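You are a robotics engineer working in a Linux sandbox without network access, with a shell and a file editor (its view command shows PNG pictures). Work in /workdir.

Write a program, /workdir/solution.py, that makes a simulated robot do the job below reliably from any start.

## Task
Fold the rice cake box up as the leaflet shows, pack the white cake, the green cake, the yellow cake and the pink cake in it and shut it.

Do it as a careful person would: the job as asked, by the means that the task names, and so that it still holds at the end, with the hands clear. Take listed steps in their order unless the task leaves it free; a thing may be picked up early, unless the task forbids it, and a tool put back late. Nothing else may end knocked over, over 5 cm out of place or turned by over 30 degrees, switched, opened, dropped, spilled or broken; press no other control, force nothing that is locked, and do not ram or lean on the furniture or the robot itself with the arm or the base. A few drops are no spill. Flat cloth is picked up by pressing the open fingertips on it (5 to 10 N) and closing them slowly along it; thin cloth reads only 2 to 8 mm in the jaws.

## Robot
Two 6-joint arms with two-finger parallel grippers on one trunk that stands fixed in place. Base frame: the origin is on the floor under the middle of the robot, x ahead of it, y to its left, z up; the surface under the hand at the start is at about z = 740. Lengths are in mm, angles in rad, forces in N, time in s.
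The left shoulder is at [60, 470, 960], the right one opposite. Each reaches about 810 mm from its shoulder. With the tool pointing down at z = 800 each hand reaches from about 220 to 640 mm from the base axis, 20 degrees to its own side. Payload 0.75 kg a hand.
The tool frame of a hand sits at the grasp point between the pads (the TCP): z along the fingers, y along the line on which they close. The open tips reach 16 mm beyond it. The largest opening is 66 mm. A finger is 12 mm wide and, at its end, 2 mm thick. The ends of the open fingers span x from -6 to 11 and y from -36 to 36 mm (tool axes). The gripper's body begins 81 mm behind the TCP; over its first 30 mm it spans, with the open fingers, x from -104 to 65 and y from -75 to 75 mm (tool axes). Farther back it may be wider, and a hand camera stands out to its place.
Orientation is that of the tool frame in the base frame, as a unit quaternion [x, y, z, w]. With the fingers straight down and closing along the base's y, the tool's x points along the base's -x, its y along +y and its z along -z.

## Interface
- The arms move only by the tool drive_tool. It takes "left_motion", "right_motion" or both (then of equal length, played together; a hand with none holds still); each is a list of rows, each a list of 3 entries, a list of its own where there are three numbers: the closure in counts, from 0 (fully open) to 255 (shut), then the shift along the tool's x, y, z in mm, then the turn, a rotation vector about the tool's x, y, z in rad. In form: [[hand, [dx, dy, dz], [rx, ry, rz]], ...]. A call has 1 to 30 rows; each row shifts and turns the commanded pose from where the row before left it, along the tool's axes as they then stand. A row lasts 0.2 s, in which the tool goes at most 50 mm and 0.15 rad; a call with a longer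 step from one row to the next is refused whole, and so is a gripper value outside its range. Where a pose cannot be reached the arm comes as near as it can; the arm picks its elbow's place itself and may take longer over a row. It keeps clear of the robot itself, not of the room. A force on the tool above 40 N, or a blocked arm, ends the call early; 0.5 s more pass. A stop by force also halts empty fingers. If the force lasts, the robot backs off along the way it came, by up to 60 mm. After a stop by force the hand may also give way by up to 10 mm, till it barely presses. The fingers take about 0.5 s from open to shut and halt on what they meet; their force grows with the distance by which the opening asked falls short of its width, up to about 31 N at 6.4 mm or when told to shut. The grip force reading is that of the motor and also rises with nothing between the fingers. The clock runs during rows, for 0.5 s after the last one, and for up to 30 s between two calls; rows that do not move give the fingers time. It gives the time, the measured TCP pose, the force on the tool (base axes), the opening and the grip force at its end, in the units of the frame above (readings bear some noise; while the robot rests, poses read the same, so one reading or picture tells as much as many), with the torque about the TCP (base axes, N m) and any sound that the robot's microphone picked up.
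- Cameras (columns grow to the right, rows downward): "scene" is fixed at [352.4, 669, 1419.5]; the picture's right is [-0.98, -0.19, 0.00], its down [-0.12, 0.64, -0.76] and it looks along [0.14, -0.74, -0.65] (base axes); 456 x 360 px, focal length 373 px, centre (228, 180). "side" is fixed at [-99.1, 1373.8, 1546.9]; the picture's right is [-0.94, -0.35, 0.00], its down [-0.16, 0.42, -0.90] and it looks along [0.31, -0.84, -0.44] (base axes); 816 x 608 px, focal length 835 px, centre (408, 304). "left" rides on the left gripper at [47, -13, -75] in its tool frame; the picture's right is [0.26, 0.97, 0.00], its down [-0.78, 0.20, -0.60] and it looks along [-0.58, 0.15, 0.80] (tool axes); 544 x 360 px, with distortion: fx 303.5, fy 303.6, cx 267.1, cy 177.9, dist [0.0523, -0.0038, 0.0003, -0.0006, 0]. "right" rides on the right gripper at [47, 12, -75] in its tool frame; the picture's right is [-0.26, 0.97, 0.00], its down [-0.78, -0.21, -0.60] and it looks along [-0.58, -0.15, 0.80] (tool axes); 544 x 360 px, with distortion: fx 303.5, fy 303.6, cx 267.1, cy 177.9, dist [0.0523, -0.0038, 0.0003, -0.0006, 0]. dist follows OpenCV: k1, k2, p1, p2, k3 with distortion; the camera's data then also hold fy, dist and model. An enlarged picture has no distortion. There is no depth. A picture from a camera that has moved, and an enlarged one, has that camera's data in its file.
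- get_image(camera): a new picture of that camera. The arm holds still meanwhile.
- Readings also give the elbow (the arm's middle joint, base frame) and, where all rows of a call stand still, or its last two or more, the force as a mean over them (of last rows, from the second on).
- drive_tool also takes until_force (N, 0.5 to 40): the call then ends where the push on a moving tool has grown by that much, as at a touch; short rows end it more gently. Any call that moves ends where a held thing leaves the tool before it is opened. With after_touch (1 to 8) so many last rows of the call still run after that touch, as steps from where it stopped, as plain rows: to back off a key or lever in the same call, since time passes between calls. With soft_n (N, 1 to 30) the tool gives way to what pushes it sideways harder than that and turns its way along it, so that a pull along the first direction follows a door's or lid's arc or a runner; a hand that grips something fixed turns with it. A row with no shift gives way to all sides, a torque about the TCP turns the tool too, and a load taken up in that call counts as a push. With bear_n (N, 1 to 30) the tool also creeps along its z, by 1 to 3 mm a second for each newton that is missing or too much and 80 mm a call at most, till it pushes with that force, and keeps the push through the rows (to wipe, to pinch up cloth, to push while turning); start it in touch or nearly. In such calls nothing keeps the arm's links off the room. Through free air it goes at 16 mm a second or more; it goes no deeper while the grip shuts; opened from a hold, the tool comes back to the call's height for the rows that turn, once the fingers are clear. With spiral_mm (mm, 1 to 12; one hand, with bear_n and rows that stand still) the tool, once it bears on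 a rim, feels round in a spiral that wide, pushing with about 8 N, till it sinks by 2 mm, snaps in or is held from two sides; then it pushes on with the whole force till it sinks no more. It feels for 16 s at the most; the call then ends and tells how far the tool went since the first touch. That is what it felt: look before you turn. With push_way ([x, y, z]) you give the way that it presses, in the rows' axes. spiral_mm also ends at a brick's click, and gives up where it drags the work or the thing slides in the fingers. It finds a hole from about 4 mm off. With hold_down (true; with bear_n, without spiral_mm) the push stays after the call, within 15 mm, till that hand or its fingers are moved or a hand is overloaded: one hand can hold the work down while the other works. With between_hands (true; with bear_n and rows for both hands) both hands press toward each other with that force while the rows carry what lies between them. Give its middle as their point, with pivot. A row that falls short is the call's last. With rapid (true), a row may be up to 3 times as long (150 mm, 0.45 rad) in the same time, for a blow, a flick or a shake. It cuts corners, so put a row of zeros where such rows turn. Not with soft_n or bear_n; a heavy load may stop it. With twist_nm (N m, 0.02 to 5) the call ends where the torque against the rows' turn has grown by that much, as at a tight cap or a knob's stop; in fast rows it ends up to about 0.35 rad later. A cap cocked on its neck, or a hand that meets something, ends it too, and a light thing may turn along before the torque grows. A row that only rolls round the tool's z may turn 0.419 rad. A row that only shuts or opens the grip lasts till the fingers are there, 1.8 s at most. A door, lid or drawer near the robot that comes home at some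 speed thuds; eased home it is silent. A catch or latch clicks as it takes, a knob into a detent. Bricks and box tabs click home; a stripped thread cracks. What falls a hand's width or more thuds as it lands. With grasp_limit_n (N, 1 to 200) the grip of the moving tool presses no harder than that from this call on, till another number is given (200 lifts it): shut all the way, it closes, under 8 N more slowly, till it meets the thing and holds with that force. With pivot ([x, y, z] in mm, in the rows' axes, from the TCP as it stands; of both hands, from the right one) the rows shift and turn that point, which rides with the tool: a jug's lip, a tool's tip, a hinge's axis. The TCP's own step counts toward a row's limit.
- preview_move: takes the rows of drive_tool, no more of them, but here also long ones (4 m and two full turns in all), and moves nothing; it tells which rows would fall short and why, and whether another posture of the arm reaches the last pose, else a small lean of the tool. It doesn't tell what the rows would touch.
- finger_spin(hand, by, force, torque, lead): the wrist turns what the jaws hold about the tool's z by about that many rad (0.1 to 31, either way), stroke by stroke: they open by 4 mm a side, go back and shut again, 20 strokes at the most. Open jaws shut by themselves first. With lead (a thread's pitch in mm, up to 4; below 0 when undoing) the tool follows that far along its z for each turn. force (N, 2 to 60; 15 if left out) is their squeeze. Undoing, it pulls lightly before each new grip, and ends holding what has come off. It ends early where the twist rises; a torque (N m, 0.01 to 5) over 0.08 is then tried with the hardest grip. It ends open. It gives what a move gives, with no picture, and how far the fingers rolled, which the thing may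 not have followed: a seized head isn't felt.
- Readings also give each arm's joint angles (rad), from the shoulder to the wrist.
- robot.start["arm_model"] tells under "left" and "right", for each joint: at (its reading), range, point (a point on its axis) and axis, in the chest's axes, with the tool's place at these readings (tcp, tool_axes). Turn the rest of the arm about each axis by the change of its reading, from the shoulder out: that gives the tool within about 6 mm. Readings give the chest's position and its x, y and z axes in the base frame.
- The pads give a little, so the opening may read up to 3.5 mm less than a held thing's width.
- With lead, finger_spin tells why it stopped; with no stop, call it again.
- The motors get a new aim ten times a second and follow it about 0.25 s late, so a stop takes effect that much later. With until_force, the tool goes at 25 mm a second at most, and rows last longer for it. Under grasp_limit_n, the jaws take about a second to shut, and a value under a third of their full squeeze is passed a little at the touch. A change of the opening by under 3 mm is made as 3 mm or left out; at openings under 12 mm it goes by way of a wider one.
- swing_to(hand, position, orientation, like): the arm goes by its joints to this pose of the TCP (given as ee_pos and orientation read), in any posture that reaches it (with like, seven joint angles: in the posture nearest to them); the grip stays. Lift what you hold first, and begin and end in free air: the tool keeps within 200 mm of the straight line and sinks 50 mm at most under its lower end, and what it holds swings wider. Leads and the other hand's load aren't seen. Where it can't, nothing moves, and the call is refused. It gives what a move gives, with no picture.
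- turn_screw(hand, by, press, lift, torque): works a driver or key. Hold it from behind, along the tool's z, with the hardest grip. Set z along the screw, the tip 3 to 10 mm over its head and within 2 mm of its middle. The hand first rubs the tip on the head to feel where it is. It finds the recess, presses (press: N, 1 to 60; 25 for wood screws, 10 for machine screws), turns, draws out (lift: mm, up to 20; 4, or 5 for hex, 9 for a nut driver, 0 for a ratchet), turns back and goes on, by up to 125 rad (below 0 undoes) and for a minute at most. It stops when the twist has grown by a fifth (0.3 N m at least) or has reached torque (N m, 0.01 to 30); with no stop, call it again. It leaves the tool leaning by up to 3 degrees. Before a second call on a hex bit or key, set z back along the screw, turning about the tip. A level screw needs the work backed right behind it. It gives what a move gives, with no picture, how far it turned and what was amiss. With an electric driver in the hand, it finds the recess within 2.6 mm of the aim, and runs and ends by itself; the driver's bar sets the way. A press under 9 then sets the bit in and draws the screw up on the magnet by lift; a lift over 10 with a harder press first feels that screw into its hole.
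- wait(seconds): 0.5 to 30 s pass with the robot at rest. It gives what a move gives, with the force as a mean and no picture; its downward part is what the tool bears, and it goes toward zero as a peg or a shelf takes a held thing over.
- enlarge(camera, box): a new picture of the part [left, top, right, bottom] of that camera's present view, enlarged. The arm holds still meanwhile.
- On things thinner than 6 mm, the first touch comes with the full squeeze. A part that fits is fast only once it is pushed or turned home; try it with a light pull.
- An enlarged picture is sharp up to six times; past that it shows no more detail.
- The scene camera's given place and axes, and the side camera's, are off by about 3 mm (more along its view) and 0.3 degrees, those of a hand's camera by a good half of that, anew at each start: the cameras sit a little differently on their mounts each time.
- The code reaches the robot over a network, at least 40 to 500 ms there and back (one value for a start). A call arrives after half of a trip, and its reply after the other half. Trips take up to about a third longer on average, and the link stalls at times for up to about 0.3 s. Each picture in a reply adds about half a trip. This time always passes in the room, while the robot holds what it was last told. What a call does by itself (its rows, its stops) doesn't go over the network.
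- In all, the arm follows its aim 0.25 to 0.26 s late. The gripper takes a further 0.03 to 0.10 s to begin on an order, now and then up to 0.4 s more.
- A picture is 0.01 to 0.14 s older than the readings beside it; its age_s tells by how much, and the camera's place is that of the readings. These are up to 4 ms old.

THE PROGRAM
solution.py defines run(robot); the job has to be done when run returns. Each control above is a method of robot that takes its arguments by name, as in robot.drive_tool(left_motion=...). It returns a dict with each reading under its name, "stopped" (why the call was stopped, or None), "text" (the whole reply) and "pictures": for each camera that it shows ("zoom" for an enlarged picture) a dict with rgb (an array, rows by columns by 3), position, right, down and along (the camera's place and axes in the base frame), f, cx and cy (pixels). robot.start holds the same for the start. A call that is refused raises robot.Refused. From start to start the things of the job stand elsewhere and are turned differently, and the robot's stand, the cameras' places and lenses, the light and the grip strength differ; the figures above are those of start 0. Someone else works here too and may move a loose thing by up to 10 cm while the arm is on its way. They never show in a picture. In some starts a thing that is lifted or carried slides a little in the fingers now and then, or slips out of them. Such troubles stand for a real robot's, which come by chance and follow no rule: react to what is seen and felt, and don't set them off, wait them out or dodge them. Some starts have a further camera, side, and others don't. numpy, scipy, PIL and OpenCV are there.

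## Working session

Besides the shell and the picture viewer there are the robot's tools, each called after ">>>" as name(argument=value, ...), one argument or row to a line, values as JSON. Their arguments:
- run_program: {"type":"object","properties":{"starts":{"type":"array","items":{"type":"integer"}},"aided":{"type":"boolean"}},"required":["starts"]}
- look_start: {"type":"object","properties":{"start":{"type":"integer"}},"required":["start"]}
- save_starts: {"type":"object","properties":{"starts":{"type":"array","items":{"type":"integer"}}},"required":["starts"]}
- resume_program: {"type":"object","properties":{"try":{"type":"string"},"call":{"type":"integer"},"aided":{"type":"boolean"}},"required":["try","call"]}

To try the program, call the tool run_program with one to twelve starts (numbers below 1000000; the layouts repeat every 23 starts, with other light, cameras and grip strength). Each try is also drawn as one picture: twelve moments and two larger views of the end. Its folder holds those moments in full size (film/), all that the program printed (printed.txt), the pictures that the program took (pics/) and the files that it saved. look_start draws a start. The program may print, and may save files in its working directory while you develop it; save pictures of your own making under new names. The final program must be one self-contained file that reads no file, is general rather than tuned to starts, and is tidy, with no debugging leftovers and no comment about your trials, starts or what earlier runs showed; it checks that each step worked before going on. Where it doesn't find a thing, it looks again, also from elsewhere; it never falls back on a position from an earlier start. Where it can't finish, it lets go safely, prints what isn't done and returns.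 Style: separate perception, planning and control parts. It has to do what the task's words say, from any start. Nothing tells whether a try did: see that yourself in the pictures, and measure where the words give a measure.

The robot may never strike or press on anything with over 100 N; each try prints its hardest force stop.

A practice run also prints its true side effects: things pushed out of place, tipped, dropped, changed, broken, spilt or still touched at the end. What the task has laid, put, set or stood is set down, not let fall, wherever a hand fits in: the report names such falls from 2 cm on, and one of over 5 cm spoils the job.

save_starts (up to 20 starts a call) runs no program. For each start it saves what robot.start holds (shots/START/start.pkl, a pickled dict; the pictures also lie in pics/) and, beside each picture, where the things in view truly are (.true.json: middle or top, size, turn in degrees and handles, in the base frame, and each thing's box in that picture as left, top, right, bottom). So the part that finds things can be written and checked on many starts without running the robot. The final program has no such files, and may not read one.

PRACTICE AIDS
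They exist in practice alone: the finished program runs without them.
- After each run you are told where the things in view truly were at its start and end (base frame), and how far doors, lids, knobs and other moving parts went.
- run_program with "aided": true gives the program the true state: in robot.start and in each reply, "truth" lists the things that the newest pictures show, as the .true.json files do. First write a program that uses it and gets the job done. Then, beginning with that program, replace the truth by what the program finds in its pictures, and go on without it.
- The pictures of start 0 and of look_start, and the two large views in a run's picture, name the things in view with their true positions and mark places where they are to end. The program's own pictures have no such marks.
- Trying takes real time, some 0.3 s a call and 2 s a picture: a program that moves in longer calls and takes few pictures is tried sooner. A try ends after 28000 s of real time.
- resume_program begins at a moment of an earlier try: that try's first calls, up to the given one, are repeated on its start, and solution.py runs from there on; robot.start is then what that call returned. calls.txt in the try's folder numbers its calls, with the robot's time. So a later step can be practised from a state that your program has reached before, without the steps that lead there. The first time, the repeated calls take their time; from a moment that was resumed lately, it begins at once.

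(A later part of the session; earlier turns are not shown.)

```bash
cd /workdir; cat src/p5_job.py
```

```text
# ======================================================================================
# The job
# ======================================================================================

class Workplace:
    """Both hands and all cameras at the table: looking, getting to the work, and making room for it."""

    LOOKOUTS = {"left": vec(290, 430, TABLE + 330), "right": vec(290, -260, TABLE + 330)}

    def __init__(self, robot):
        self.link = Link(robot)
        chest = np.array(robot.start["chest position"])
        self.tracker = Tracker({name: Arm(robot.start["arm_model"][name], chest) for name in HANDS})
        self.eyes, self.room = Eyes(self.link, self.tracker), Room()
        self.planner = Planner(self.tracker, self.room)
        self.hands = {name: Hand(name, self.link, self.tracker) for name in HANDS}
        self.agenda = []

    @property
    def angles(self):
        return self.tracker.angles

    def travel(self, hand, aim, T=np.eye(4), posture=Posture(1, 1), laden=False):
        """Takes the hand through free air to an aim in the frame T."""
        hand.frame, hand.flip = T, posture.flip
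        goal = hand.readings(aim, posture.bend)
        if goal[4] * hand.servo.q[4] < 0:
            self.pass_to(hand, self.aloft(hand, hand.servo.q), aim.gap, laden)
            hand.swing(self.aloft(hand, goal))
        self.pass_to(hand, goal, aim.gap, laden)

    def aloft(self, hand, q):
        """The same posture with the shoulder raised till the hand is well above the box."""
        q = q.copy()
        while self.tracker.tool(hand.name, q)[2, 3] < TABLE + 225:
            q[1] -= 0.03
        return q

    def pass_to(self, hand, q, gap, laden):
        """A free move to these joint readings. Where the arm falls short on the way, it goes on from there."""
        for _ in range(3):
            aims = [hand.in_work(tool, gap) for tool in self.planner.passage(hand.name, hand.servo.q, q, laden)]
            with suppress(OutOfReach):
                return hand.go(*aims, step=45, spin=0.14, ramp=10, learn=0.6, laden=laden)

    def view(self, hand, eye, target):
        """Points the hand's camera from eye at target, unless it does so already."""
        aim, tool = viewpoint(self.eyes.mounts[hand.name], eye, target), hand.tool
        if np.linalg.norm(tool[:3, 3] - tool_of(aim)[:3, 3]) > 35 or np.linalg.norm(rotvec_of(aim.R.T @ tool[:3, :3])) > 0.25:
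            self.travel(hand, aim)

    def park(self, *names):
        """Takes these hands out of the way, to where they watch the box."""
        for name in names:
            self.view(self.hands[name], self.LOOKOUTS[name], edge_points(self.tracker.frames).mean(axis=0))

    def look(self, guesses=({},), cameras=HANDS):
        """Finds the box without moving the hands; tells whether that worked."""
        self.tracker.loosen(4, 1.5)
        pictures = self.eyes.pictures(cameras)
        if self.eyes.track(pictures, guesses):
            return True
        pictures += self.eyes.pictures([name for name in (*HANDS, *self.eyes.fixed) if name not in cameras], 450)
        place = place_of(self.tracker.box)
        return self.eyes.search(pictures, place, 140, place[2] + np.arange(-60, 61, 4), guesses)

    def see(self, guesses=({},), cameras=HANDS):
        """Finds the box, from elsewhere if need be."""
        if self.look(guesses, cameras):
            return
        for shift in (vec(0, 0, 0), vec(110, 0, 30)):
            for name, hand in self.hands.items():
                self.view(hand, self.LOOKOUTS[name] + shift, apply(self.tracker.box, 50 * U))
            if self.look(guesses):
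                return
        raise Failure("the box cannot be found")

    def reach_for(self, plan, names):
        """Brings these hands to the start of the plan and looks; tells whether the box is as planned."""
        self.park(*[name for name in HANDS if name not in names])
        for name in names:
            self.travel(self.hands[name], plan.way.keys[name][0], self.tracker.box, plan.postures[name])
        self.see(cameras=HANDS if len(names) == 1 else (*HANDS, "scene"))
        for name in names:
            hand, start = self.hands[name], plan.way.keys[name][0]
            hand.frame = self.tracker.box
            if np.linalg.norm(hand.aim.tip - start.tip) > 18 or np.linalg.norm(rotvec_of(start.R.T @ hand.aim.R)) > 0.15:
                return False
        return True

    def approach(self, task, names=None):
        """Gets to the start of a task; gives the plan, fitted to the panels as they were last seen."""
        for _ in range(4):
            plan = self.make_room(task)
            if self.reach_for(plan, names or list(plan.way.keys)):
                return plan._replace(way=task(self.angles)[plan.index])
        raise Failure("the box does not stay in its place")

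    def make_room(self, task):
        """Moves the box if the task cannot be done where it is; gives the plan for the task."""
        for needed, fineness in ((Planner.ENOUGH, 1), (4.5, 2.5), (3, 1), (1.5, 2.5), (0, 2.5)):
            ways = task(self.angles)
            plan = self.planner.choose(ways, self.tracker.box)
            if min(plan.margin, *self.planner.leeway(self.tracker.box[None])) >= needed:
                return plan
            route = self.planner.route([ways] + [later(TYPICAL) for later in self.agenda], fineness)
            while len(route) > 1:
                route = self.slide(route)
        plan = self.planner.choose(task(self.angles), self.tracker.box)
        if plan.margin < -5:
            raise Failure("there is no place within reach to work on the box")
        return plan

    def moves(self, route):
        return inverse(self.tracker.box) @ on_table(*route[1:].T)

    def slide(self, route):
        """Moves the box along as much of the route as one grip allows; gives the rest of the route."""
        for count in range(len(route), 1, -1):
            plan = self.planner.choose(Slide.ways(self.moves(route[:count]), self.angles), self.tracker.box)
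            if plan.margin > (6 if count > 2 else -5):
                break
        else:
            return []
        name, = plan.way.keys
        if not self.reach_for(plan, [name]):
            return []
        hand, way = self.hands[name], Slide(name, plan.way.wall, self.angles, self.moves(route[:count]))
        path = [aim._replace(gap=0.0 if way.wall else OPEN) for aim in way.keys[name][2:-1]]
        if way.wall:
            hand.pinch(way.way_in)
            hold = inverse(hand.tool) @ self.tracker.box
            hand.go(*path[1:], step=15, spin=0.08, hold=1)
        else:
            hand.go(way.way_in[1], learn=0.8)
            hand.go(path[0], step=4)
            hold = inverse(hand.tool) @ self.tracker.box
            hand.drag(path)
        self.tracker.assume_place(place_of(hand.tool @ hold), 6, 4)
        hand.go(hand.in_work(hand.tool, hand.servo.gap))
        hand.release(distance=80 - hand.aim.tip[2])
        self.see()
        astray = np.abs(place_of(inverse(on_table(*route[count - 1])) @ self.tracker.box)) > (20, 20, 10)
        return [] if astray.any() else route[count - 1:]

    def free_hands(self):
        """After a stop: opens the hands and draws them back."""
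        for hand in self.hands.values():
            if hand.tool[2, 3] < TABLE + 220:
                with suppress(Stopped):
                    hand.release(min(OPEN, hand.gap + 14), 20)
                    hand.go(shifted(backed(hand.aim, 25), 35 * UP))


class Job(Workplace):
    """The steps of the job. Each does its work again until the cameras show it done."""

    def __init__(self, robot):
        super().__init__(robot)
        self.cakes, self.packed, self.stops = {}, {}, 0

    def steps(self):
        """What is to be done, each with its method and the task that needs room."""
        def panel(name, **rests):
            return f"raising the {name}", partial(self.raise_panel, name, **rests), partial(Straddle.ways, name)

        def start(spot, enough):
            return f"prying up the {spot}", partial(self.start_panel, spot, enough), partial(Straddle.ways, spot)

        def ear(name, wanted):
            return f"folding in the {name}", partial(self.fold_ear, name, wanted), partial(EarRoll.ways, name)

        return [
            ("finding the blank", self.survey, None),
            *[step for side in HANDS for step in (start(f"{side} back ear", 12), start(f"{side} back ear's root", 6),
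                                                  panel(f"{side} side", wanted=81, enough=72, fold=160))],
            *[ear(f"{side} {end} ear", wanted) for end, wanted in (("front", 77), ("back", 85)) for side in HANDS],
            ("raising the front wall", self.curl_front, FrontCurl.ways),
            ("locking the inner wall", self.lock_front, FrontTuck.ways),
            ("lifting the lid off the table", partial(self.crease_back, 66, 7), TipBack.ways),
            *[panel(f"{side} wing", wanted=86, enough=82, fold=169) for side in HANDS],
            panel("flap", wanted=60, enough=52, fold=135),
            ("creasing the back wall", partial(self.crease_back, 97, 20), TipBack.ways),
            *[(f"packing the {name} cake", partial(self.pack, name), partial(self.placings, name, slot))
              for name, slot in zip(CAKES, SLOTS)],
            ("shutting the lid", self.shut, Closing.ways),
        ]

    def persist(self, attempt, done, tries, guesses=lambda: ({},)):
        """Makes attempts until done() holds; tells whether it does in the end."""
        self.stops = 0
        for count in range(tries):
            if done():
                return True
            try:
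                attempt(count)
            except Stopped:
                self.stops += 1
                self.free_hands()
                self.tracker.loosen(10, 5)
                self.see(guesses())
        return done()

    # ---- finding things ----------------------------------------------------------------

    def survey(self):
        """Finds the blank, the arms' errors, the cakes and the obstacles."""
        eyes, everywhere = self.eyes, (vec(400, 100), 270, np.arange(-180, 180, 5))
        pictures = list(eyes.fixed.values())
        if not eyes.search(pictures, *everywhere):
            for name, hand in self.hands.items():
                self.view(hand, self.LOOKOUTS[name], vec(400, 100, TABLE))
            if not eyes.search([eyes.picture(name) for name in (*HANDS, *eyes.fixed)], *everywhere):
                raise Failure("the blank cannot be found")
        self.park(*HANDS)
        for name, hand in self.hands.items():
            for aim in [None] + self.planner.tour(name, eyes.mounts[name], hand.servo.q, 4):
                if aim:
                    with suppress(Stopped):
                        self.travel(hand, aim)
                views = eyes.pictures([name, "scene"])
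                pictures.append(views[0])
                if not eyes.track(views):
                    self.see()
            self.park(name)
        pictures += self.survey_cakes(pictures)
        self.room.carve(eyes.views(pictures), self.tracker.frames, list(self.cakes.values()))

    def survey_cakes(self, pictures):
        """Notes where the cakes are; gives the further pictures that this took."""
        def on_board(x, y):
            return TABLE + BOARD_THICKNESS

        finds = [self.eyes.find_cake(name, pictures, vec(430, 0), 450, on_board) for name in ("yellow", "green")]
        centre = np.mean([cake[:2] for cake in finds if cake] or [(430, -200)], axis=0)
        closer = [self.view_from_above(centre, turned) for turned in (-35, 35)]
        finds = {name: self.eyes.find_cake(name, closer, centre, 200, on_board) for name in CAKES}
        self.cakes = {name: cake for name, cake in finds.items() if cake}
        return closer

    def view_from_above(self, place, turned=0.0):
        """A picture of this place by the right hand's camera."""
        aim = self.planner.view_from_above("right", self.eyes.mounts["right"], vec(*place[:2], TABLE), turned)
        self.travel(self.hands["right"], aim)
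        return self.eyes.picture("right")

    def in_box_frame(self, x, y):
        return apply(inverse(self.tracker.box), (x, y, TABLE))[:2]

    def inside(self, x, y):
        return np.all(np.abs(self.in_box_frame(x, y)) < (75, 80))

    def floor_at(self, x, y):
        return TABLE + (CARD if self.inside(x, y) else BOARD_THICKNESS if self.room.raised(x, y) else 0)

    def find_cake(self, name):
        """Looks for the cake where it was last seen, then farther and from elsewhere."""
        last = vec(*self.cakes[name][:2]) if name in self.cakes else vec(430, -150)
        cake = self.eyes.find_cake(name, [self.view_from_above(last)], last, 140, self.floor_at)
        for place in (last, self.tracker.box[:2, 3], vec(400, -250)):
            if cake is None:
                pictures = [self.view_from_above(place, 30), *map(self.eyes.picture, ("left", *self.eyes.fixed))]
                cake = self.eyes.find_cake(name, pictures, place, 330, self.floor_at)
        if cake is None:
            raise Failure(f"the {name} cake cannot be found")
        self.cakes[name] = cake

    # ---- folding -----------------------------------------------------------------------

    def rests(self, name, *rests):
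        """Guesses at a panel's angle; a side that has been folded far may have bent its ears."""
        ears = {ear: (min(self.angles[ear], 0), 14) for ear in HINGES if PANELS[ear].parent == name}
        return [{name: (rest, 7), **(ears if rest > 60 else {})} for rest in rests]

    def stroke(self, spot, fold=0.0):
        """Pries the panel up at this spot if it lies on the table, else folds it as far as that."""
        way = self.approach(partial(Straddle.ways, spot)).way
        stroke = Stroke(self.hands[next(iter(way.keys))], way, 4.0 * self.stops)
        stroke.seat()
        rest = max(way.angle, spring_back(stroke.fold(fold) if fold and not way.flat else stroke.pry()))
        stroke.leave()
        self.tracker.loosen(8, 3)
        halfway = [(rest + way.angle) / 2] if rest > way.angle + 25 else []
        self.see(self.rests(way.crease.panel, rest, *halfway, way.angle))

    def start_panel(self, spot, enough):
        name = CREASES[spot].panel
        self.persist(lambda count: self.stroke(spot), lambda: self.angles[name] >= enough, 4,
                     lambda: self.rests(name, self.angles[name], 20))

    def raise_panel(self, name, wanted, enough, fold):
        """Folds a side, a wing or the flap beyond upright till it rests at the wanted angle."""
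        def attempt(count):
            self.stroke(name, fold)

        def guesses():
            return self.rests(name, self.angles[name], 25, 50, 75)

        self.persist(attempt, lambda: self.angles[name] >= enough, 9, guesses)
        self.persist(attempt, lambda: not enough <= self.angles[name] < wanted, 2, guesses)
        if self.angles[name] < enough:
            raise Failure(f"the {name} does not stay up")

    def roll_ear(self, name):
        way = self.approach(partial(EarRoll.ways, name)).way
        hand = self.hands[next(iter(way.keys))]
        hand.pinch([way.aim(way.angle, 36.0, 28), way.aim(way.angle, 36.0)])
        hand.go(*map(way.rolling, np.linspace(way.angle, way.FOLD, 22)[1:]), spin=0.149, hold=1)
        hand.go(*map(way.rolling, np.linspace(way.FOLD, 92, 9)[1:]), spin=0.149)
        hand.release(30.0, 48)
        self.tracker.loosen(15, 8)
        self.see([{name: (angle, 8)} for angle in (84, 55, way.angle)])

    def fold_ear(self, name, wanted):
        """Rolls an ear in till it rests at the wanted angle. A back ear that stands out would jam the back wall."""
        def guesses():
            return [{name: (angle, 10)} for angle in (self.angles[name], 25, 55, 80)]

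        self.persist(lambda count: self.roll_ear(name), lambda: self.angles[name] >= wanted, 4, guesses)
        if self.angles[name] < 70:
            raise Failure(f"the {name} does not stay in")

    def work_on_front(self, task, work, guesses):
        """Holds the box in the left hand while the right does its work."""
        left, right = self.hands.values()
        plan, wall = self.approach(task, ["left"]), self.angles["left side"]
        left.pinch(plan.way.way_in)
        left.go(plan.way.hold(0))
        self.tracker.assume_angle("left side", 90, 2)
        self.travel(right, plan.way.keys["right"][0], left.frame, plan.postures["right"])
        self.look(cameras=("right", "scene"))
        right.frame = self.tracker.box
        work(plan.way)
        left.release()
        self.tracker.assume_angle("left side", max(wall, 84), 4)
        self.park(*HANDS)
        self.see(guesses(), (*HANDS, "scene"))

    @staticmethod
    def front_rests(*names):
        """Guesses at the front panels' angles. Once they are home, they hold the sides and front ears square."""
        def guess(spread, *angles):
            return {hinge: (angle, spread) for hinge, angle in zip(("front", "top", "inner"), angles)}

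        square = {hinge: (89.5, 1) for hinge in HINGES if hinge.endswith(("side", "front ear"))}
        rests = {"flat": guess(5, 3, 0, 0), "raised": guess(7, 25, 3, 2), "curled": guess(8, 50, 38, 6),
                 "loose": guess(9, 54, 55, 33), "home": {**guess(3, 90, 80, 99), **square}}
        return [rests[name] for name in names]

    def curl_front(self):
        """Rolls the front wall up, and the panels on it over, till the inner wall stays upright or beyond."""
        left, right = self.hands.values()

        def curl(way):
            left.go(way.hold(way.tilt), spin=0.05, hold=1)
            right.go(*way.hooking, step=10, learn=0.5)
            left.go(way.hold(0), spin=0.04, hold=1)
            right.go(*way.curling, step=9)
            right.go(*way.leaving, step=20)

        guesses = partial(self.front_rests, "curled", "loose", "raised", "flat")
        if not self.persist(lambda count: self.work_on_front(FrontCurl.ways, curl, guesses),
                            lambda: front_edge(self.angles)[0] > -130, 4, guesses):
            raise Failure("the front wall does not stay up")

    def lock_front(self):
        """Tucks the inner wall in over the ears, and clicks its tabs into their slots."""
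        right, clicks = self.hands["right"], self.link.clicks

        def tuck(way):
            right.go(*way.entering[:2], learn=0.8)
            right.go(*way.entering[2:], step=10)
            right.go(*[way.tucking(*stage) for stage in ((195, 17, 3), (210, 12, 6), (220, 8, 6))], step=5, hold=1)
            right.go(*[way.tucking(*stage) for stage in ((230, 4, 5), (240, 0, 5), (248, 0, 4))], step=4, hold=1)
            right.ask(0.0)
            right.go(way.clamp(0, 2), hold=1, grasp_limit_n=FULL_SQUEEZE)
            for lean, press in ((-3, 6), (-5, 9), (-7, 10)):
                right.go(way.clamp(8), spin=0.05, hold=1)
                right.go(way.clamp(lean, press), spin=0.05, hold=1)
                if clicked():
                    break
            right.release(40.0, 70)

        def clicked():
            return self.link.clicks >= clicks + 2

        def guesses():
            return self.front_rests("home") if clicked() else self.front_rests("home", "loose", "curled")

        self.persist(lambda count: self.work_on_front(FrontTuck.ways, tuck, guesses),
                     lambda: clicked() and front_is_up(self.angles), 5, guesses)
        if not front_is_up(self.angles):
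            raise Failure("the inner wall does not click in")
        self.tracker.make_fast(*self.front_rests("home"))

    def crease_back(self, tip, enough):
        """Tips the box back by this angle or more, till the back wall rests at an angle that is enough."""
        def guesses():
            return [{"back": (back, 6), "lid": (1, 3)} for back in (1.5 * enough, 0.3 * enough, 2.4 * enough)]

        def attempt(count):
            for side in HANDS * (count > 0):
                self.roll_ear(f"{side} back ear")
            way = self.approach(TipBack.ways).way
            hand, angles = self.hands[next(iter(way.keys))], np.linspace(0, min(tip + 8 * count, 97), 15)
            hand.pinch(way.way_in)
            hand.go(*[way.aim(angle, np.interp(angle, (25, 70), (1, 4))) for angle in angles[1:]], hold=2)
            hand.go(*[way.aim(angle, angle / 25) for angle in angles[-2::-1]], spin=0.149, hold=1)
            hand.release()
            self.tracker.loosen(8, 3)
            self.see(guesses())

        if not self.persist(attempt, lambda: self.angles["back"] >= enough, 4, guesses):
            raise Failure("the back wall does not take a crease")

    # ---- packing -----------------------------------------------------------------------

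    def pack(self, name):
        def attempt(count):
            self.park("left")
            self.see()
            self.find_cake(name)
            if self.note_packed(name, 12 + 3 * count):
                return
            picks = self.picks(name)
            if not picks:
                if not self.note_packed(name, np.inf):
                    raise Failure(f"the {name} cake is out of reach")
                return
            slot = free_slot(list(self.packed.values()))
            way = self.make_room(partial(Place.ways, slot, picks)).way
            self.park(*[hand for hand in HANDS if hand != way.pick.hand])
            if self.pick_up(name, way.pick, trusting=count >= 2):
                self.set_down(name, way)
                self.note_packed(name, 12)

        if not self.persist(attempt, lambda: name in self.packed, 7):
            raise Failure(f"the {name} cake does not get into the box")
        self.room.measure(self.loose_cakes())

    def loose_cakes(self, but=None):
        return [cake for name, cake in self.cakes.items() if name != but and name not in self.packed]

    def note_packed(self, name, astray):
        """Counts the cake as packed if it lies in the box, no farther than this from an empty slot."""
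        place = self.in_box_frame(*self.cakes[name][:2])
        slot, taken = nearest_slot(place), map(nearest_slot, self.packed.values())
        near = np.abs(place - SLOTS[slot]).max() < astray and (slot not in taken or np.isinf(astray))
        if near and self.inside(*self.cakes[name][:2]):
            self.packed[name] = place
        return name in self.packed

    def placings(self, name, slot, angles):
        """The ways to set the cake into the slot, as far as can be told in advance."""
        picks = self.picks(name) if name in self.cakes else []
        return Place.ways(slot, picks or [Pick("right", 0, 13)], angles)

    def picks(self, name):
        """The good ways to take the cake, one for each hand and each lean of it."""
        others = [Cake(*apply(self.tracker.box, (*place, 0))[:2], 0, TABLE, 1) for place in self.packed.values()]
        self.room.measure(self.loose_cakes(but=name) + others, face_points(self.tracker.frames))
        plans = [self.planner.choose([Pick(hand, yaw, pitch) for yaw in (0, 90, 180, 270)], self.cakes[name].frame)
                 for hand in HANDS for pitch in Pick.PITCHES]
        self.room.measure(self.loose_cakes())
        needed = np.clip(max(plan.margin for plan in plans) - 2, -7, Planner.ENOUGH)
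        return [plan.way for plan in plans if plan.margin >= needed]

    def pick_up(self, name, way, trusting):
        """Takes the cake after a close look at it; tells whether the hand has got it.

        Glare can spoil the close look. If trusting, the look taken just before it will then do.
        """
        hand, cake = self.hands[way.hand], self.cakes[name]
        over, grip, lifted = way.keys[way.hand]
        self.travel(hand, over, cake.frame)
        seen = self.eyes.find_cake(name, [self.eyes.picture(way.hand)], cake, 40, self.floor_at)
        seen = seen or (cake if trusting else None)
        if seen is None or np.hypot(seen.x - cake.x, seen.y - cake.y) > 20:
            return False
        self.cakes[name] = seen._replace(yaw=cake.yaw + (seen.yaw - cake.yaw + 45) % 90 - 45)
        hand.frame = self.cakes[name].frame
        hand.go(backed(grip, 32), learn=0.8)
        hand.go(grip, step=12, learn=0.6)
        hand.grip(0.0, 8, grasp_limit_n=3)
        if not CAKE_SIZE[0] - 6 < hand.gap < CAKE_SIZE[0] + 6:
            hand.release(OPEN, 70)
            return False
        hand.go(lifted._replace(gap=0.0), step=20, laden=True)
        return True

    def set_down(self, name, way):
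        """Sets the held cake into its slot, or back where it was if the slot is no longer within reach."""
        hand, home = self.hands[way.pick.hand], self.cakes[name].frame
        for _ in range(3):
            self.travel(hand, way.aim(66), self.tracker.box, laden=True)
            if not self.look() or self.planner.choose([way], self.tracker.box).margin < -5:
                break
            hand.frame = self.tracker.box
            if np.linalg.norm(hand.aim.tip - way.aim(66).tip) < 12:
                hand.go(way.aim(52), way.aim(40), step=15, learn=0.8, laden=True)
                hand.go(way.aim(12), step=10, learn=0.6, laden=True)
                hand.lay_down(way.aim(1))
                self.look()
                slot = apply(self.tracker.box, (*way.slot, 0))
                self.cakes[name] = self.eyes.find_cake(name, self.eyes.pictures(HANDS), slot, 40, self.floor_at) \
                    or self.cakes[name]
                return
        self.travel(hand, way.pick.keys[hand.name][2]._replace(gap=0.0), home, laden=True)
        hand.lay_down(way.pick.grip._replace(gap=0.0))

    # ---- shutting ----------------------------------------------------------------------

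    def shut(self):
        def attempt(count):
            way = self.approach(Closing.ways).way
            try:
                if not flap_is_in(self.angles):
                    self.fold_lid(way)
                    self.tuck_flap(way)
                self.press_lid(way)
            except Stopped:
                self.free_hands()
            self.tracker.loosen(10, 5)
            self.park(*HANDS)
            self.see(guesses(), (*HANDS, "scene"))

        def guesses():
            return self.lid_rests((88, 93, 88), (86, 79, 89), (72, 62, 70), (52, 47, 60), (50, 20, 66), (30, 4, 66))

        def done():
            return flap_is_in(self.angles) and self.angles["back"] + self.angles["lid"] > 177

        if not self.persist(attempt, done, 5, guesses):
            raise Failure("the lid does not stay shut")

    @staticmethod
    def lid_rests(*stages):
        return [{"back": (back, 2 + (90 - back) / 4), "lid": (lid, 2 + (90 - back) / 4), "flap": (flap, 2 + (90 - back) / 4)}
                for back, lid, flap in stages]

    def fold_lid(self, way):
        left, right = self.hands.values()
        drive({left: way.behind[1:], right: way.stopping[1:2]}, learn=0.8, grasp_limit_n=FULL_SQUEEZE)
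        right.go(way.stopping[2], step=10, learn=0.5)
        left.go(*way.raising, step=16)
        left.go(*way.folding, way.backing(1), step=8, hold=1)
        if self.look([{"back": (90, 2), "lid": (lid, 5), "flap": (self.angles["flap"], 5)} for lid in (60, 50)],
                     (*HANDS, "scene")):
            left.frame = right.frame = self.tracker.box

    def tuck_flap(self, way):
        """The flap is springy, so the left hand pushes against the right all the while."""
        left, right = self.hands.values()
        *near, touch = way.at_flap(self.angles)
        right.go(*near, step=20, learn=0.6)
        right.go(touch, step=6)
        drive({left: [way.backing(push) for push in (1.5, 2.5, 3, 3)], right: way.tucking}, step=5, hold=1)
        drive({left: [way.backing(push) for push in (2, 1, 1)], right: way.freeing}, step=5)

    def press_lid(self, way):
        left, right = self.hands.values()
        if right.aim.tip[0] < -100:
            right.go(way.pressing[0], learn=0.6)
        right.go(*way.pressing[1:], step=6, hold=2)
        left.go(*way.away, step=15)
        right.go(backed(right.aim, 25), backed(right.aim, 100), step=15)


def run(robot):
    job = Job(robot)
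    steps = job.steps()
    for number, (_, step, _) in enumerate(steps):
        job.agenda = [task for _, _, task in steps[number:] if task]
        try:
            step()
        except (Failure, Stopped, robot.Refused) as trouble:
            job.free_hands()
            print(f"Given up: {trouble}. Not done: {', '.join(what for what, _, _ in steps[number:])}.")
            return
    print("The box is folded, packed and shut.")
```

```bash
cd /workdir; cp -r src src_ctx14; cat src/p3_planning.py | sed -n 1,330p
```

```text
# ======================================================================================
# Planning: the ways to work the box, in its own frame
# ======================================================================================

Aim = namedtuple("Aim", "tip R gap load", defaults=(OPEN, np.zeros(6)))
Aim.__doc__ = "The middle between the fingertips, the tool's axes, the opening asked and the wrench to exert."


def pressing(force, at=np.zeros(3)):
    """The wrench of a downward force that acts this far from the middle between the fingertips."""
    return np.r_[-force * UP, np.cross(at, -force * UP)]


def carried(aim, T):
    R = T[:3, :3]
    return Aim(apply(T, aim.tip), R @ aim.R, aim.gap, np.r_[R @ aim.load[:3], R @ aim.load[3:]])


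def shifted(aim, shift):
    return aim._replace(tip=aim.tip + shift)


def backed(aim, distance):
    return shifted(aim, -distance * aim.R[:, 2])


def flipped(R, flip):
    return R * vec(flip, flip, 1)


def aim_of(tool):
    return Aim(apply(tool, TIP), tool[:3, :3])


def tool_of(aim, flip=1):
    return frame(flipped(aim.R, flip), aim.tip - aim.R @ TIP)


def ray(angle):
    """A direction in the u-z plane, counted from the front upwards."""
    return vec(-cosd(angle), sind(angle))


class Crease:
    """A spot on a panel's crease, the way from there to the panel's edge, and how far that is."""

    def __init__(self, panel, u, v, out, width):
        self.panel, self.hinge, self.out, self.width = panel, vec(u, v, CARD / 2), out, width

    def lift(self, angles):
        """How far the spot has risen with the panels that bear it."""
        parent = panel_frames(np.eye(4), angles)[NAMES.index(PANELS[self.panel].parent)]
        return max(0.0, apply(parent, self.hinge)[2] - CARD / 2)

    def ray(self, angle):
        return cosd(angle) * self.out + sind(angle) * UP

    def tool(self, lean):
        return axes(-self.ray(90 + lean), self.ray(lean))

    def pinch(self, angle, radius, gap):
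        return Aim(self.hinge + radius * self.ray(angle), self.tool(angle - 90), gap)

    def way_in(self, angle):
        """Over the standing panel, close to its edge, and round it."""
        return [self.pinch(angle, radius, 42.0) for radius in (82, 59, 26)]


def creases():
    spots = {"front": Crease("front", -78.3, 10, -U, 49.3), "flap": Crease("flap", 283.5, 0, U, 40.8)}
    for sign, word in ((1, "left"), (-1, "right")):
        side, ear, wing = word + " side", word + " back ear", word + " wing"
        spots[side] = Crease(side, 5, sign * 86.5, sign * V, 49.3)
        spots[ear] = Crease(ear, 78.2, sign * 108, U, 56.3)
        spots[ear + "'s root"] = Crease(side, 94, sign * 86.5, sign * V, 47.5)
        spots[wing] = Crease(wing, 221, sign * 82, sign * V, 41.6)
    return spots


CREASES = creases()


class Way:
    """One way of doing a task. keys holds some aims of each hand that it uses, from its approach on.

    It suits the box's headings within these bounds, and its work no nearer to the shoulder than this.
    sweep holds points that the card passes through meanwhile. Of two ways, that of less effort is liked.
    """

    flips = bends = (1, -1)
    headings, nearest, effort = (-np.inf, np.inf), 0.0, 0.0
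    keys, sweep = {}, np.zeros((0, 3))


class Straddle(Way):
    """One finger stands on the card beside a crease while the other raises the panel by its edge.

    A fingertip barely holds on an edge that lies on the table. That will do for an ear, whose raised
    edge then gives a hold on its side. The panels of a floating lid are hooked from below instead.
    """

    SPLAY, HOOK = 4.5, 14.0
    nearest = 300.0

    @classmethod
    def ways(cls, spot, angles):
        crease = CREASES[spot]
        return [cls(hand, crease, angles[crease.panel], crease.lift(angles)) for hand in HANDS]

    def __init__(self, hand, crease, angle, lift):
        self.crease, self.angle, self.lift, width = crease, angle, lift, crease.width
        self.hooked = angle < 12 and lift > 5 and PANELS[crease.panel].parent == "lid"
        self.flat = angle < 9 and not self.hooked
        angle = self.HOOK if self.hooked else angle
        self.depth = min(16, 60 - width) if self.flat else min(width + 2, 61 - width * cosd(angle))
        self.span = self.depth + width * cosd(angle) - 7 * self.hooked
        self.edge = max(width * sind(angle), 4)
        self.level = -3.1 if angle < 30 else 0.0
        self.wide = np.clip(self.depth - 10, 0, 10) * crease.out
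        if crease.panel.endswith("side"):
            self.sweep = np.array([(u, crease.hinge[1], width) for u in (-138, 134)])
        stages = ((-self.HOOK if self.hooked else -4, 66), (12, 58), (25, 45), (38, 30))
        self.keys = {hand: [self.over(lift + max(62, self.edge + 28))] + [self.aim(*stage, OPEN) for stage in stages]}

    def aim(self, lean, span, gap, press=0.0, share=1.0):
        """The hand leaning about its standing finger, which takes the press as far as share says."""
        half = span / 2 * self.crease.ray(lean)
        stand = self.crease.hinge - self.depth * self.crease.out + (CARD / 2 + 2.6 * sind(max(lean, 0))) * UP
        return Aim(stand + half, self.crease.tool(lean), gap, pressing(press, -(0.4 if lean < 0 else share) * half))

    def over(self, height):
        return shifted(self.aim(self.level, OPEN, OPEN), height * UP + self.wide)

    def hook(self, lean, span, height=1.0):
        """The hand leaning outward, with its outer fingertip this high above the table."""
        return shifted(self.aim(-lean, span, span), (height + span * sind(lean) - CARD) * UP - 2 * self.crease.out)

    def limit(self, lean):
        """The fold at which the panel's edge meets the standing finger."""
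        face = lean + self.SPLAY
        sine = (self.depth * cosd(face) - CARD / 2 * sind(face) - 1.2) / self.crease.width
        return 90 + face + np.degrees(np.arcsin(np.clip(sine, -1, 1)))

    def gap_at(self, fold, lean):
        return (self.depth * sind(fold) + CARD / 2 * (1 + cosd(fold))) / sind(fold - lean)

    def fold_at(self, gap, lean):
        out, up = gap * cosd(lean) - self.depth, CARD / 2 + gap * sind(lean)
        by_tip = np.degrees(np.arctan2(up, out) + np.arcsin(min(1, CARD / 2 / np.hypot(out, up))))
        if by_tip > 90 + lean + self.SPLAY:
            return min(by_tip, self.limit(lean))
        cosine = (gap - self.depth * cosd(lean)) / self.crease.width
        return lean + self.SPLAY + np.degrees(np.arccos(np.clip(cosine, -1, 1)))


def front_is_up(angles):
    """Whether the inner wall stands upright inside the front wall."""
    return angles["front"] > 80 and angles["front"] + angles["top"] + angles["inner"] > 255


def flap_is_in(angles):
    """Whether the flap's edge is down inside the front wall."""
    u, _, z = apply(panel_frames(np.eye(4), angles)[NAMES.index("flap")], (324.3, 0, CARD / 2))
    return u > -79 and z < 46


def spring_back(fold):
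    """Where a panel comes to rest after this fold."""
    return max(0.0, 0.61 * (fold - 17))


class EarRoll(Way):
    """The hand pinches an ear from above and rolls it round its crease."""

    FOLD = 164.0

    @classmethod
    def ways(cls, name, angles):
        return [cls(hand, name, angles) for hand in HANDS]

    def __init__(self, hand, name, angles):
        ear, side = PANELS[name], 1 if name.startswith("left") else -1
        wall = panel_frames(np.eye(4), angles)[NAMES.index(ear.parent)]
        self.hinge = apply(wall, ear.pivot + side * 116.5 * V)
        self.up, self.out, self.inward = side * wall[:3, 1], np.sign(ear.pivot[0]) * wall[:3, 0], wall[:3, 2]
        self.angle = angles[name]
        self.keys = {hand: [self.aim(self.angle, 36.0, 48)] + [self.aim(a) for a in np.linspace(self.angle, self.FOLD, 5)]}

    def aim(self, angle, gap=0.0, height=0.0):
        along, across = (cosd(a) * self.out + sind(a) * self.inward for a in (angle, angle + 90))
        return Aim(self.hinge + 45 * along + height * self.up, axes(-self.up, across), gap)

    def rolling(self, angle):
        """Once it is over the base, the ear is pressed down, so that the box does not turn with it."""
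        return self.aim(angle)._replace(load=pressing(np.interp(angle, (95, 125), (0, 5))))


def front_edge(angles, tilt=0.0):
    """The free edge of the three front panels in the u-z plane, with the front of the box tilted up."""
    tilted = about(turn(V, tilt), vec(81.5, 0, 0))
    return apply(panel_frames(tilted, angles)[NAMES.index("inner")], (-187.5, 0, CARD / 2))[::2]


class FrontWork(Way):
    """The left hand holds the box by its left wall while the right works on the three front panels."""

    flips, headings = (1,), (10, 55)
    WALL = CREASES["left side"]
    FOOT, TOP, INNER = vec(-81.8, 1.5), vec(-81.8, 50.5), vec(-74.7, 50.5)

    @classmethod
    def ways(cls, angles):
        return [cls(angles)]

    def hold(self, tilt):
        """The left hand's aim with the front of the box raised by this angle."""
        return carried(self.WALL.pinch(90, 26, 0.0), about(turn(V, tilt), vec(81.5, 0, 0)))

    @staticmethod
    def jaws(point, lean, gap, finger, pitch, v):
        """The right hand with the tip of its front (-1) or back (+1) finger at this point of the u-z plane."""
        across = vec(cosd(lean), 0, sind(lean))
        along = vec(sind(lean), 0, -cosd(lean)) * cosd(pitch) + V * sind(pitch)
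        tip = vec(point[0], v, point[1] + 5.5 * sind(pitch))
        return Aim(tip - finger * gap / 2 * across, axes(along, -across), gap)


class FrontCurl(FrontWork):
    """The front finger slips under the panels' edge while the box is tilted, and goes round their creases."""

    SAG, HOOK = 7.0, 33.0
    sweep = np.array([(u, v, z) for u, z in ((-181, 50), (-172, 85)) for v in (-82, 82)], float)

    def __init__(self, angles):
        self.way_in = self.WALL.way_in(angles["left side"])
        self.tilt = np.clip((80 - front_edge(angles)[1]) / 4, 0, 20)
        edge = front_edge({**angles, "front": angles["front"] - self.SAG * self.tilt / 20}, self.tilt)
        slope = np.clip(angles["front"] + angles["top"] + angles["inner"] + self.tilt, 54, 90)
        points = [edge + 14 * ray(slope - 90) + along * ray(slope) for along in (22, -12, -38)]
        self.hooking = [self.lifter(point, self.HOOK, OPEN) for point in points]
        self.curling = self.round_creases(np.degrees(np.arctan2(points[-1][1], self.FOOT[0] - points[-1][0])) + 6)
        self.leaving = [self.lifter(point) for point in ((-48, 64), (-58, 76), (-76, 86), (-100, 96), (-110, 125))]
        self.keys = {"left": self.way_in + [self.hold(0), self.hold(self.tilt)],
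                     "right": self.hooking + self.curling[::-4] + self.leaving[4:]}

    def lifter(self, point, lean=24.0, gap=46.0):
        return self.jaws(point, lean, gap, -1, np.interp(point[0], (-150, -50), (17, 38)), -65)

    def round_creases(self, beyond):
        """The path round the three creases, one after the other, from this angle on."""
        rising = [(38, 86, 31, 62), (50, 83, 28, 56), (60, 80, 26, 50), (70, 77), (78, 77), (86, 77), (94, 77)]
        over = [(120, 31, 0), (135, 33, 1), (150, 36, 2), (165, 38, 4), (178, 38, 6)]
        return ([self.lifter(self.FOOT + r * ray(a), *hand) for a, r, *hand in rising if a > beyond]
                + [self.lifter(self.TOP + r * ray(a))._replace(load=pressing(press)) for a, r, press in over])


class FrontTuck(FrontWork):
    """The back finger pushes the curled panels over and down; then the jaws clamp the double wall."""

    def __init__(self, angles):
        self.way_in = self.WALL.way_in(angles["left side"])
        stages = (((-145, 118), 22, 26), ((-145, 72), 22, 26), ((-110, 74), 23, 42), ((-82, 77), 25, 54),
                  ((-58, 75), 25, 60), ((-44, 64), 25, 62))
        self.entering = [self.tucker(*stage) for stage in stages] + [self.tucking(180, 22, 0, slack=7)]
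        self.keys = {"left": self.way_in + [self.hold(0)],
                     "right": [*self.entering[:3], self.entering[4], self.clamp(0), backed(self.clamp(-2), 70)]}

    def tucker(self, point, lean, gap, press=0.0):
        return self.jaws(point + vec(3, 0), lean, gap, 1, 21, -45)._replace(load=pressing(press))

    def tucking(self, angle, lean, press, slack=2):
        """The back finger on the inner wall at this angle, the front finger just outside the front wall."""
        point = self.INNER + 39 * ray(angle) + CARD / 2 * ray(angle - 90)
        return self.tucker(point, lean, (point[0] + 83.3 + slack) / cosd(lean), press)

    def clamp(self, lean, press=0.0):
        return self.tucker((-70, 15), lean, 13.0, press)._replace(gap=0.0)


class TipBack(Way):
    """A hand takes the front wall and tips the empty box onto its back, which creases the back wall."""

    WALL = CREASES["front"]

    @classmethod
    def ways(cls, angles):
        return [cls(hand) for hand in HANDS]

    def __init__(self, hand):
        self.way_in = self.WALL.way_in(90)
        self.keys = {hand: self.way_in + [self.aim(angle) for angle in (25, 50, 75, 97)]}

    def aim(self, angle, press=0.0):
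        tipped = about(turn(V, max(angle - 92, 0)), vec(130.7, 0, 0)) @ about(turn(V, min(angle, 92)), vec(81.5, 0, 1.5))
        return carried(self.WALL.pinch(90, 26, 0.0), tipped)._replace(load=pressing(press))


class Slide(Way):
    """A hand moves the box along a route: by a wall, or else by pressing the base, which does not turn it."""

    @staticmethod
    def walls(angles):
        if front_is_up(angles):
            return ["front"]
        return [wall for wall in ("left side", "right side") if angles[wall] >= 70]

    @classmethod
    def ways(cls, moves, angles):
        return [cls(hand, wall, angles, moves) for hand in HANDS for wall in cls.walls(angles) or [None]]

    def __init__(self, hand, wall, angles, moves):
        self.wall, on_base = wall, Aim(vec(10, 0, CARD), axes(-UP, V))
        self.way_in = CREASES[wall].way_in(angles[wall]) if wall else [shifted(on_base, z * UP) for z in (80, 12, 0)]
        self.keys = {hand: self.way_in + [carried(self.way_in[-1], move) for move in moves]
                     + [carried(self.way_in[0], moves[-1])]}


GRIP_HEIGHT = 13.0
SLOTS = np.array([(38, 34.5), (-24, 34.5), (38, -34.5), (-24, -34.5)])


def nearest_slot(place):
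    return int(np.linalg.norm(SLOTS - place, axis=1).argmin())


def free_slot(taken):
    """The next slot that is empty, moved away from any of the cakes at these places that crowds it."""
    slot = np.delete(SLOTS, [nearest_slot(place) for place in taken], axis=0)[0]
```

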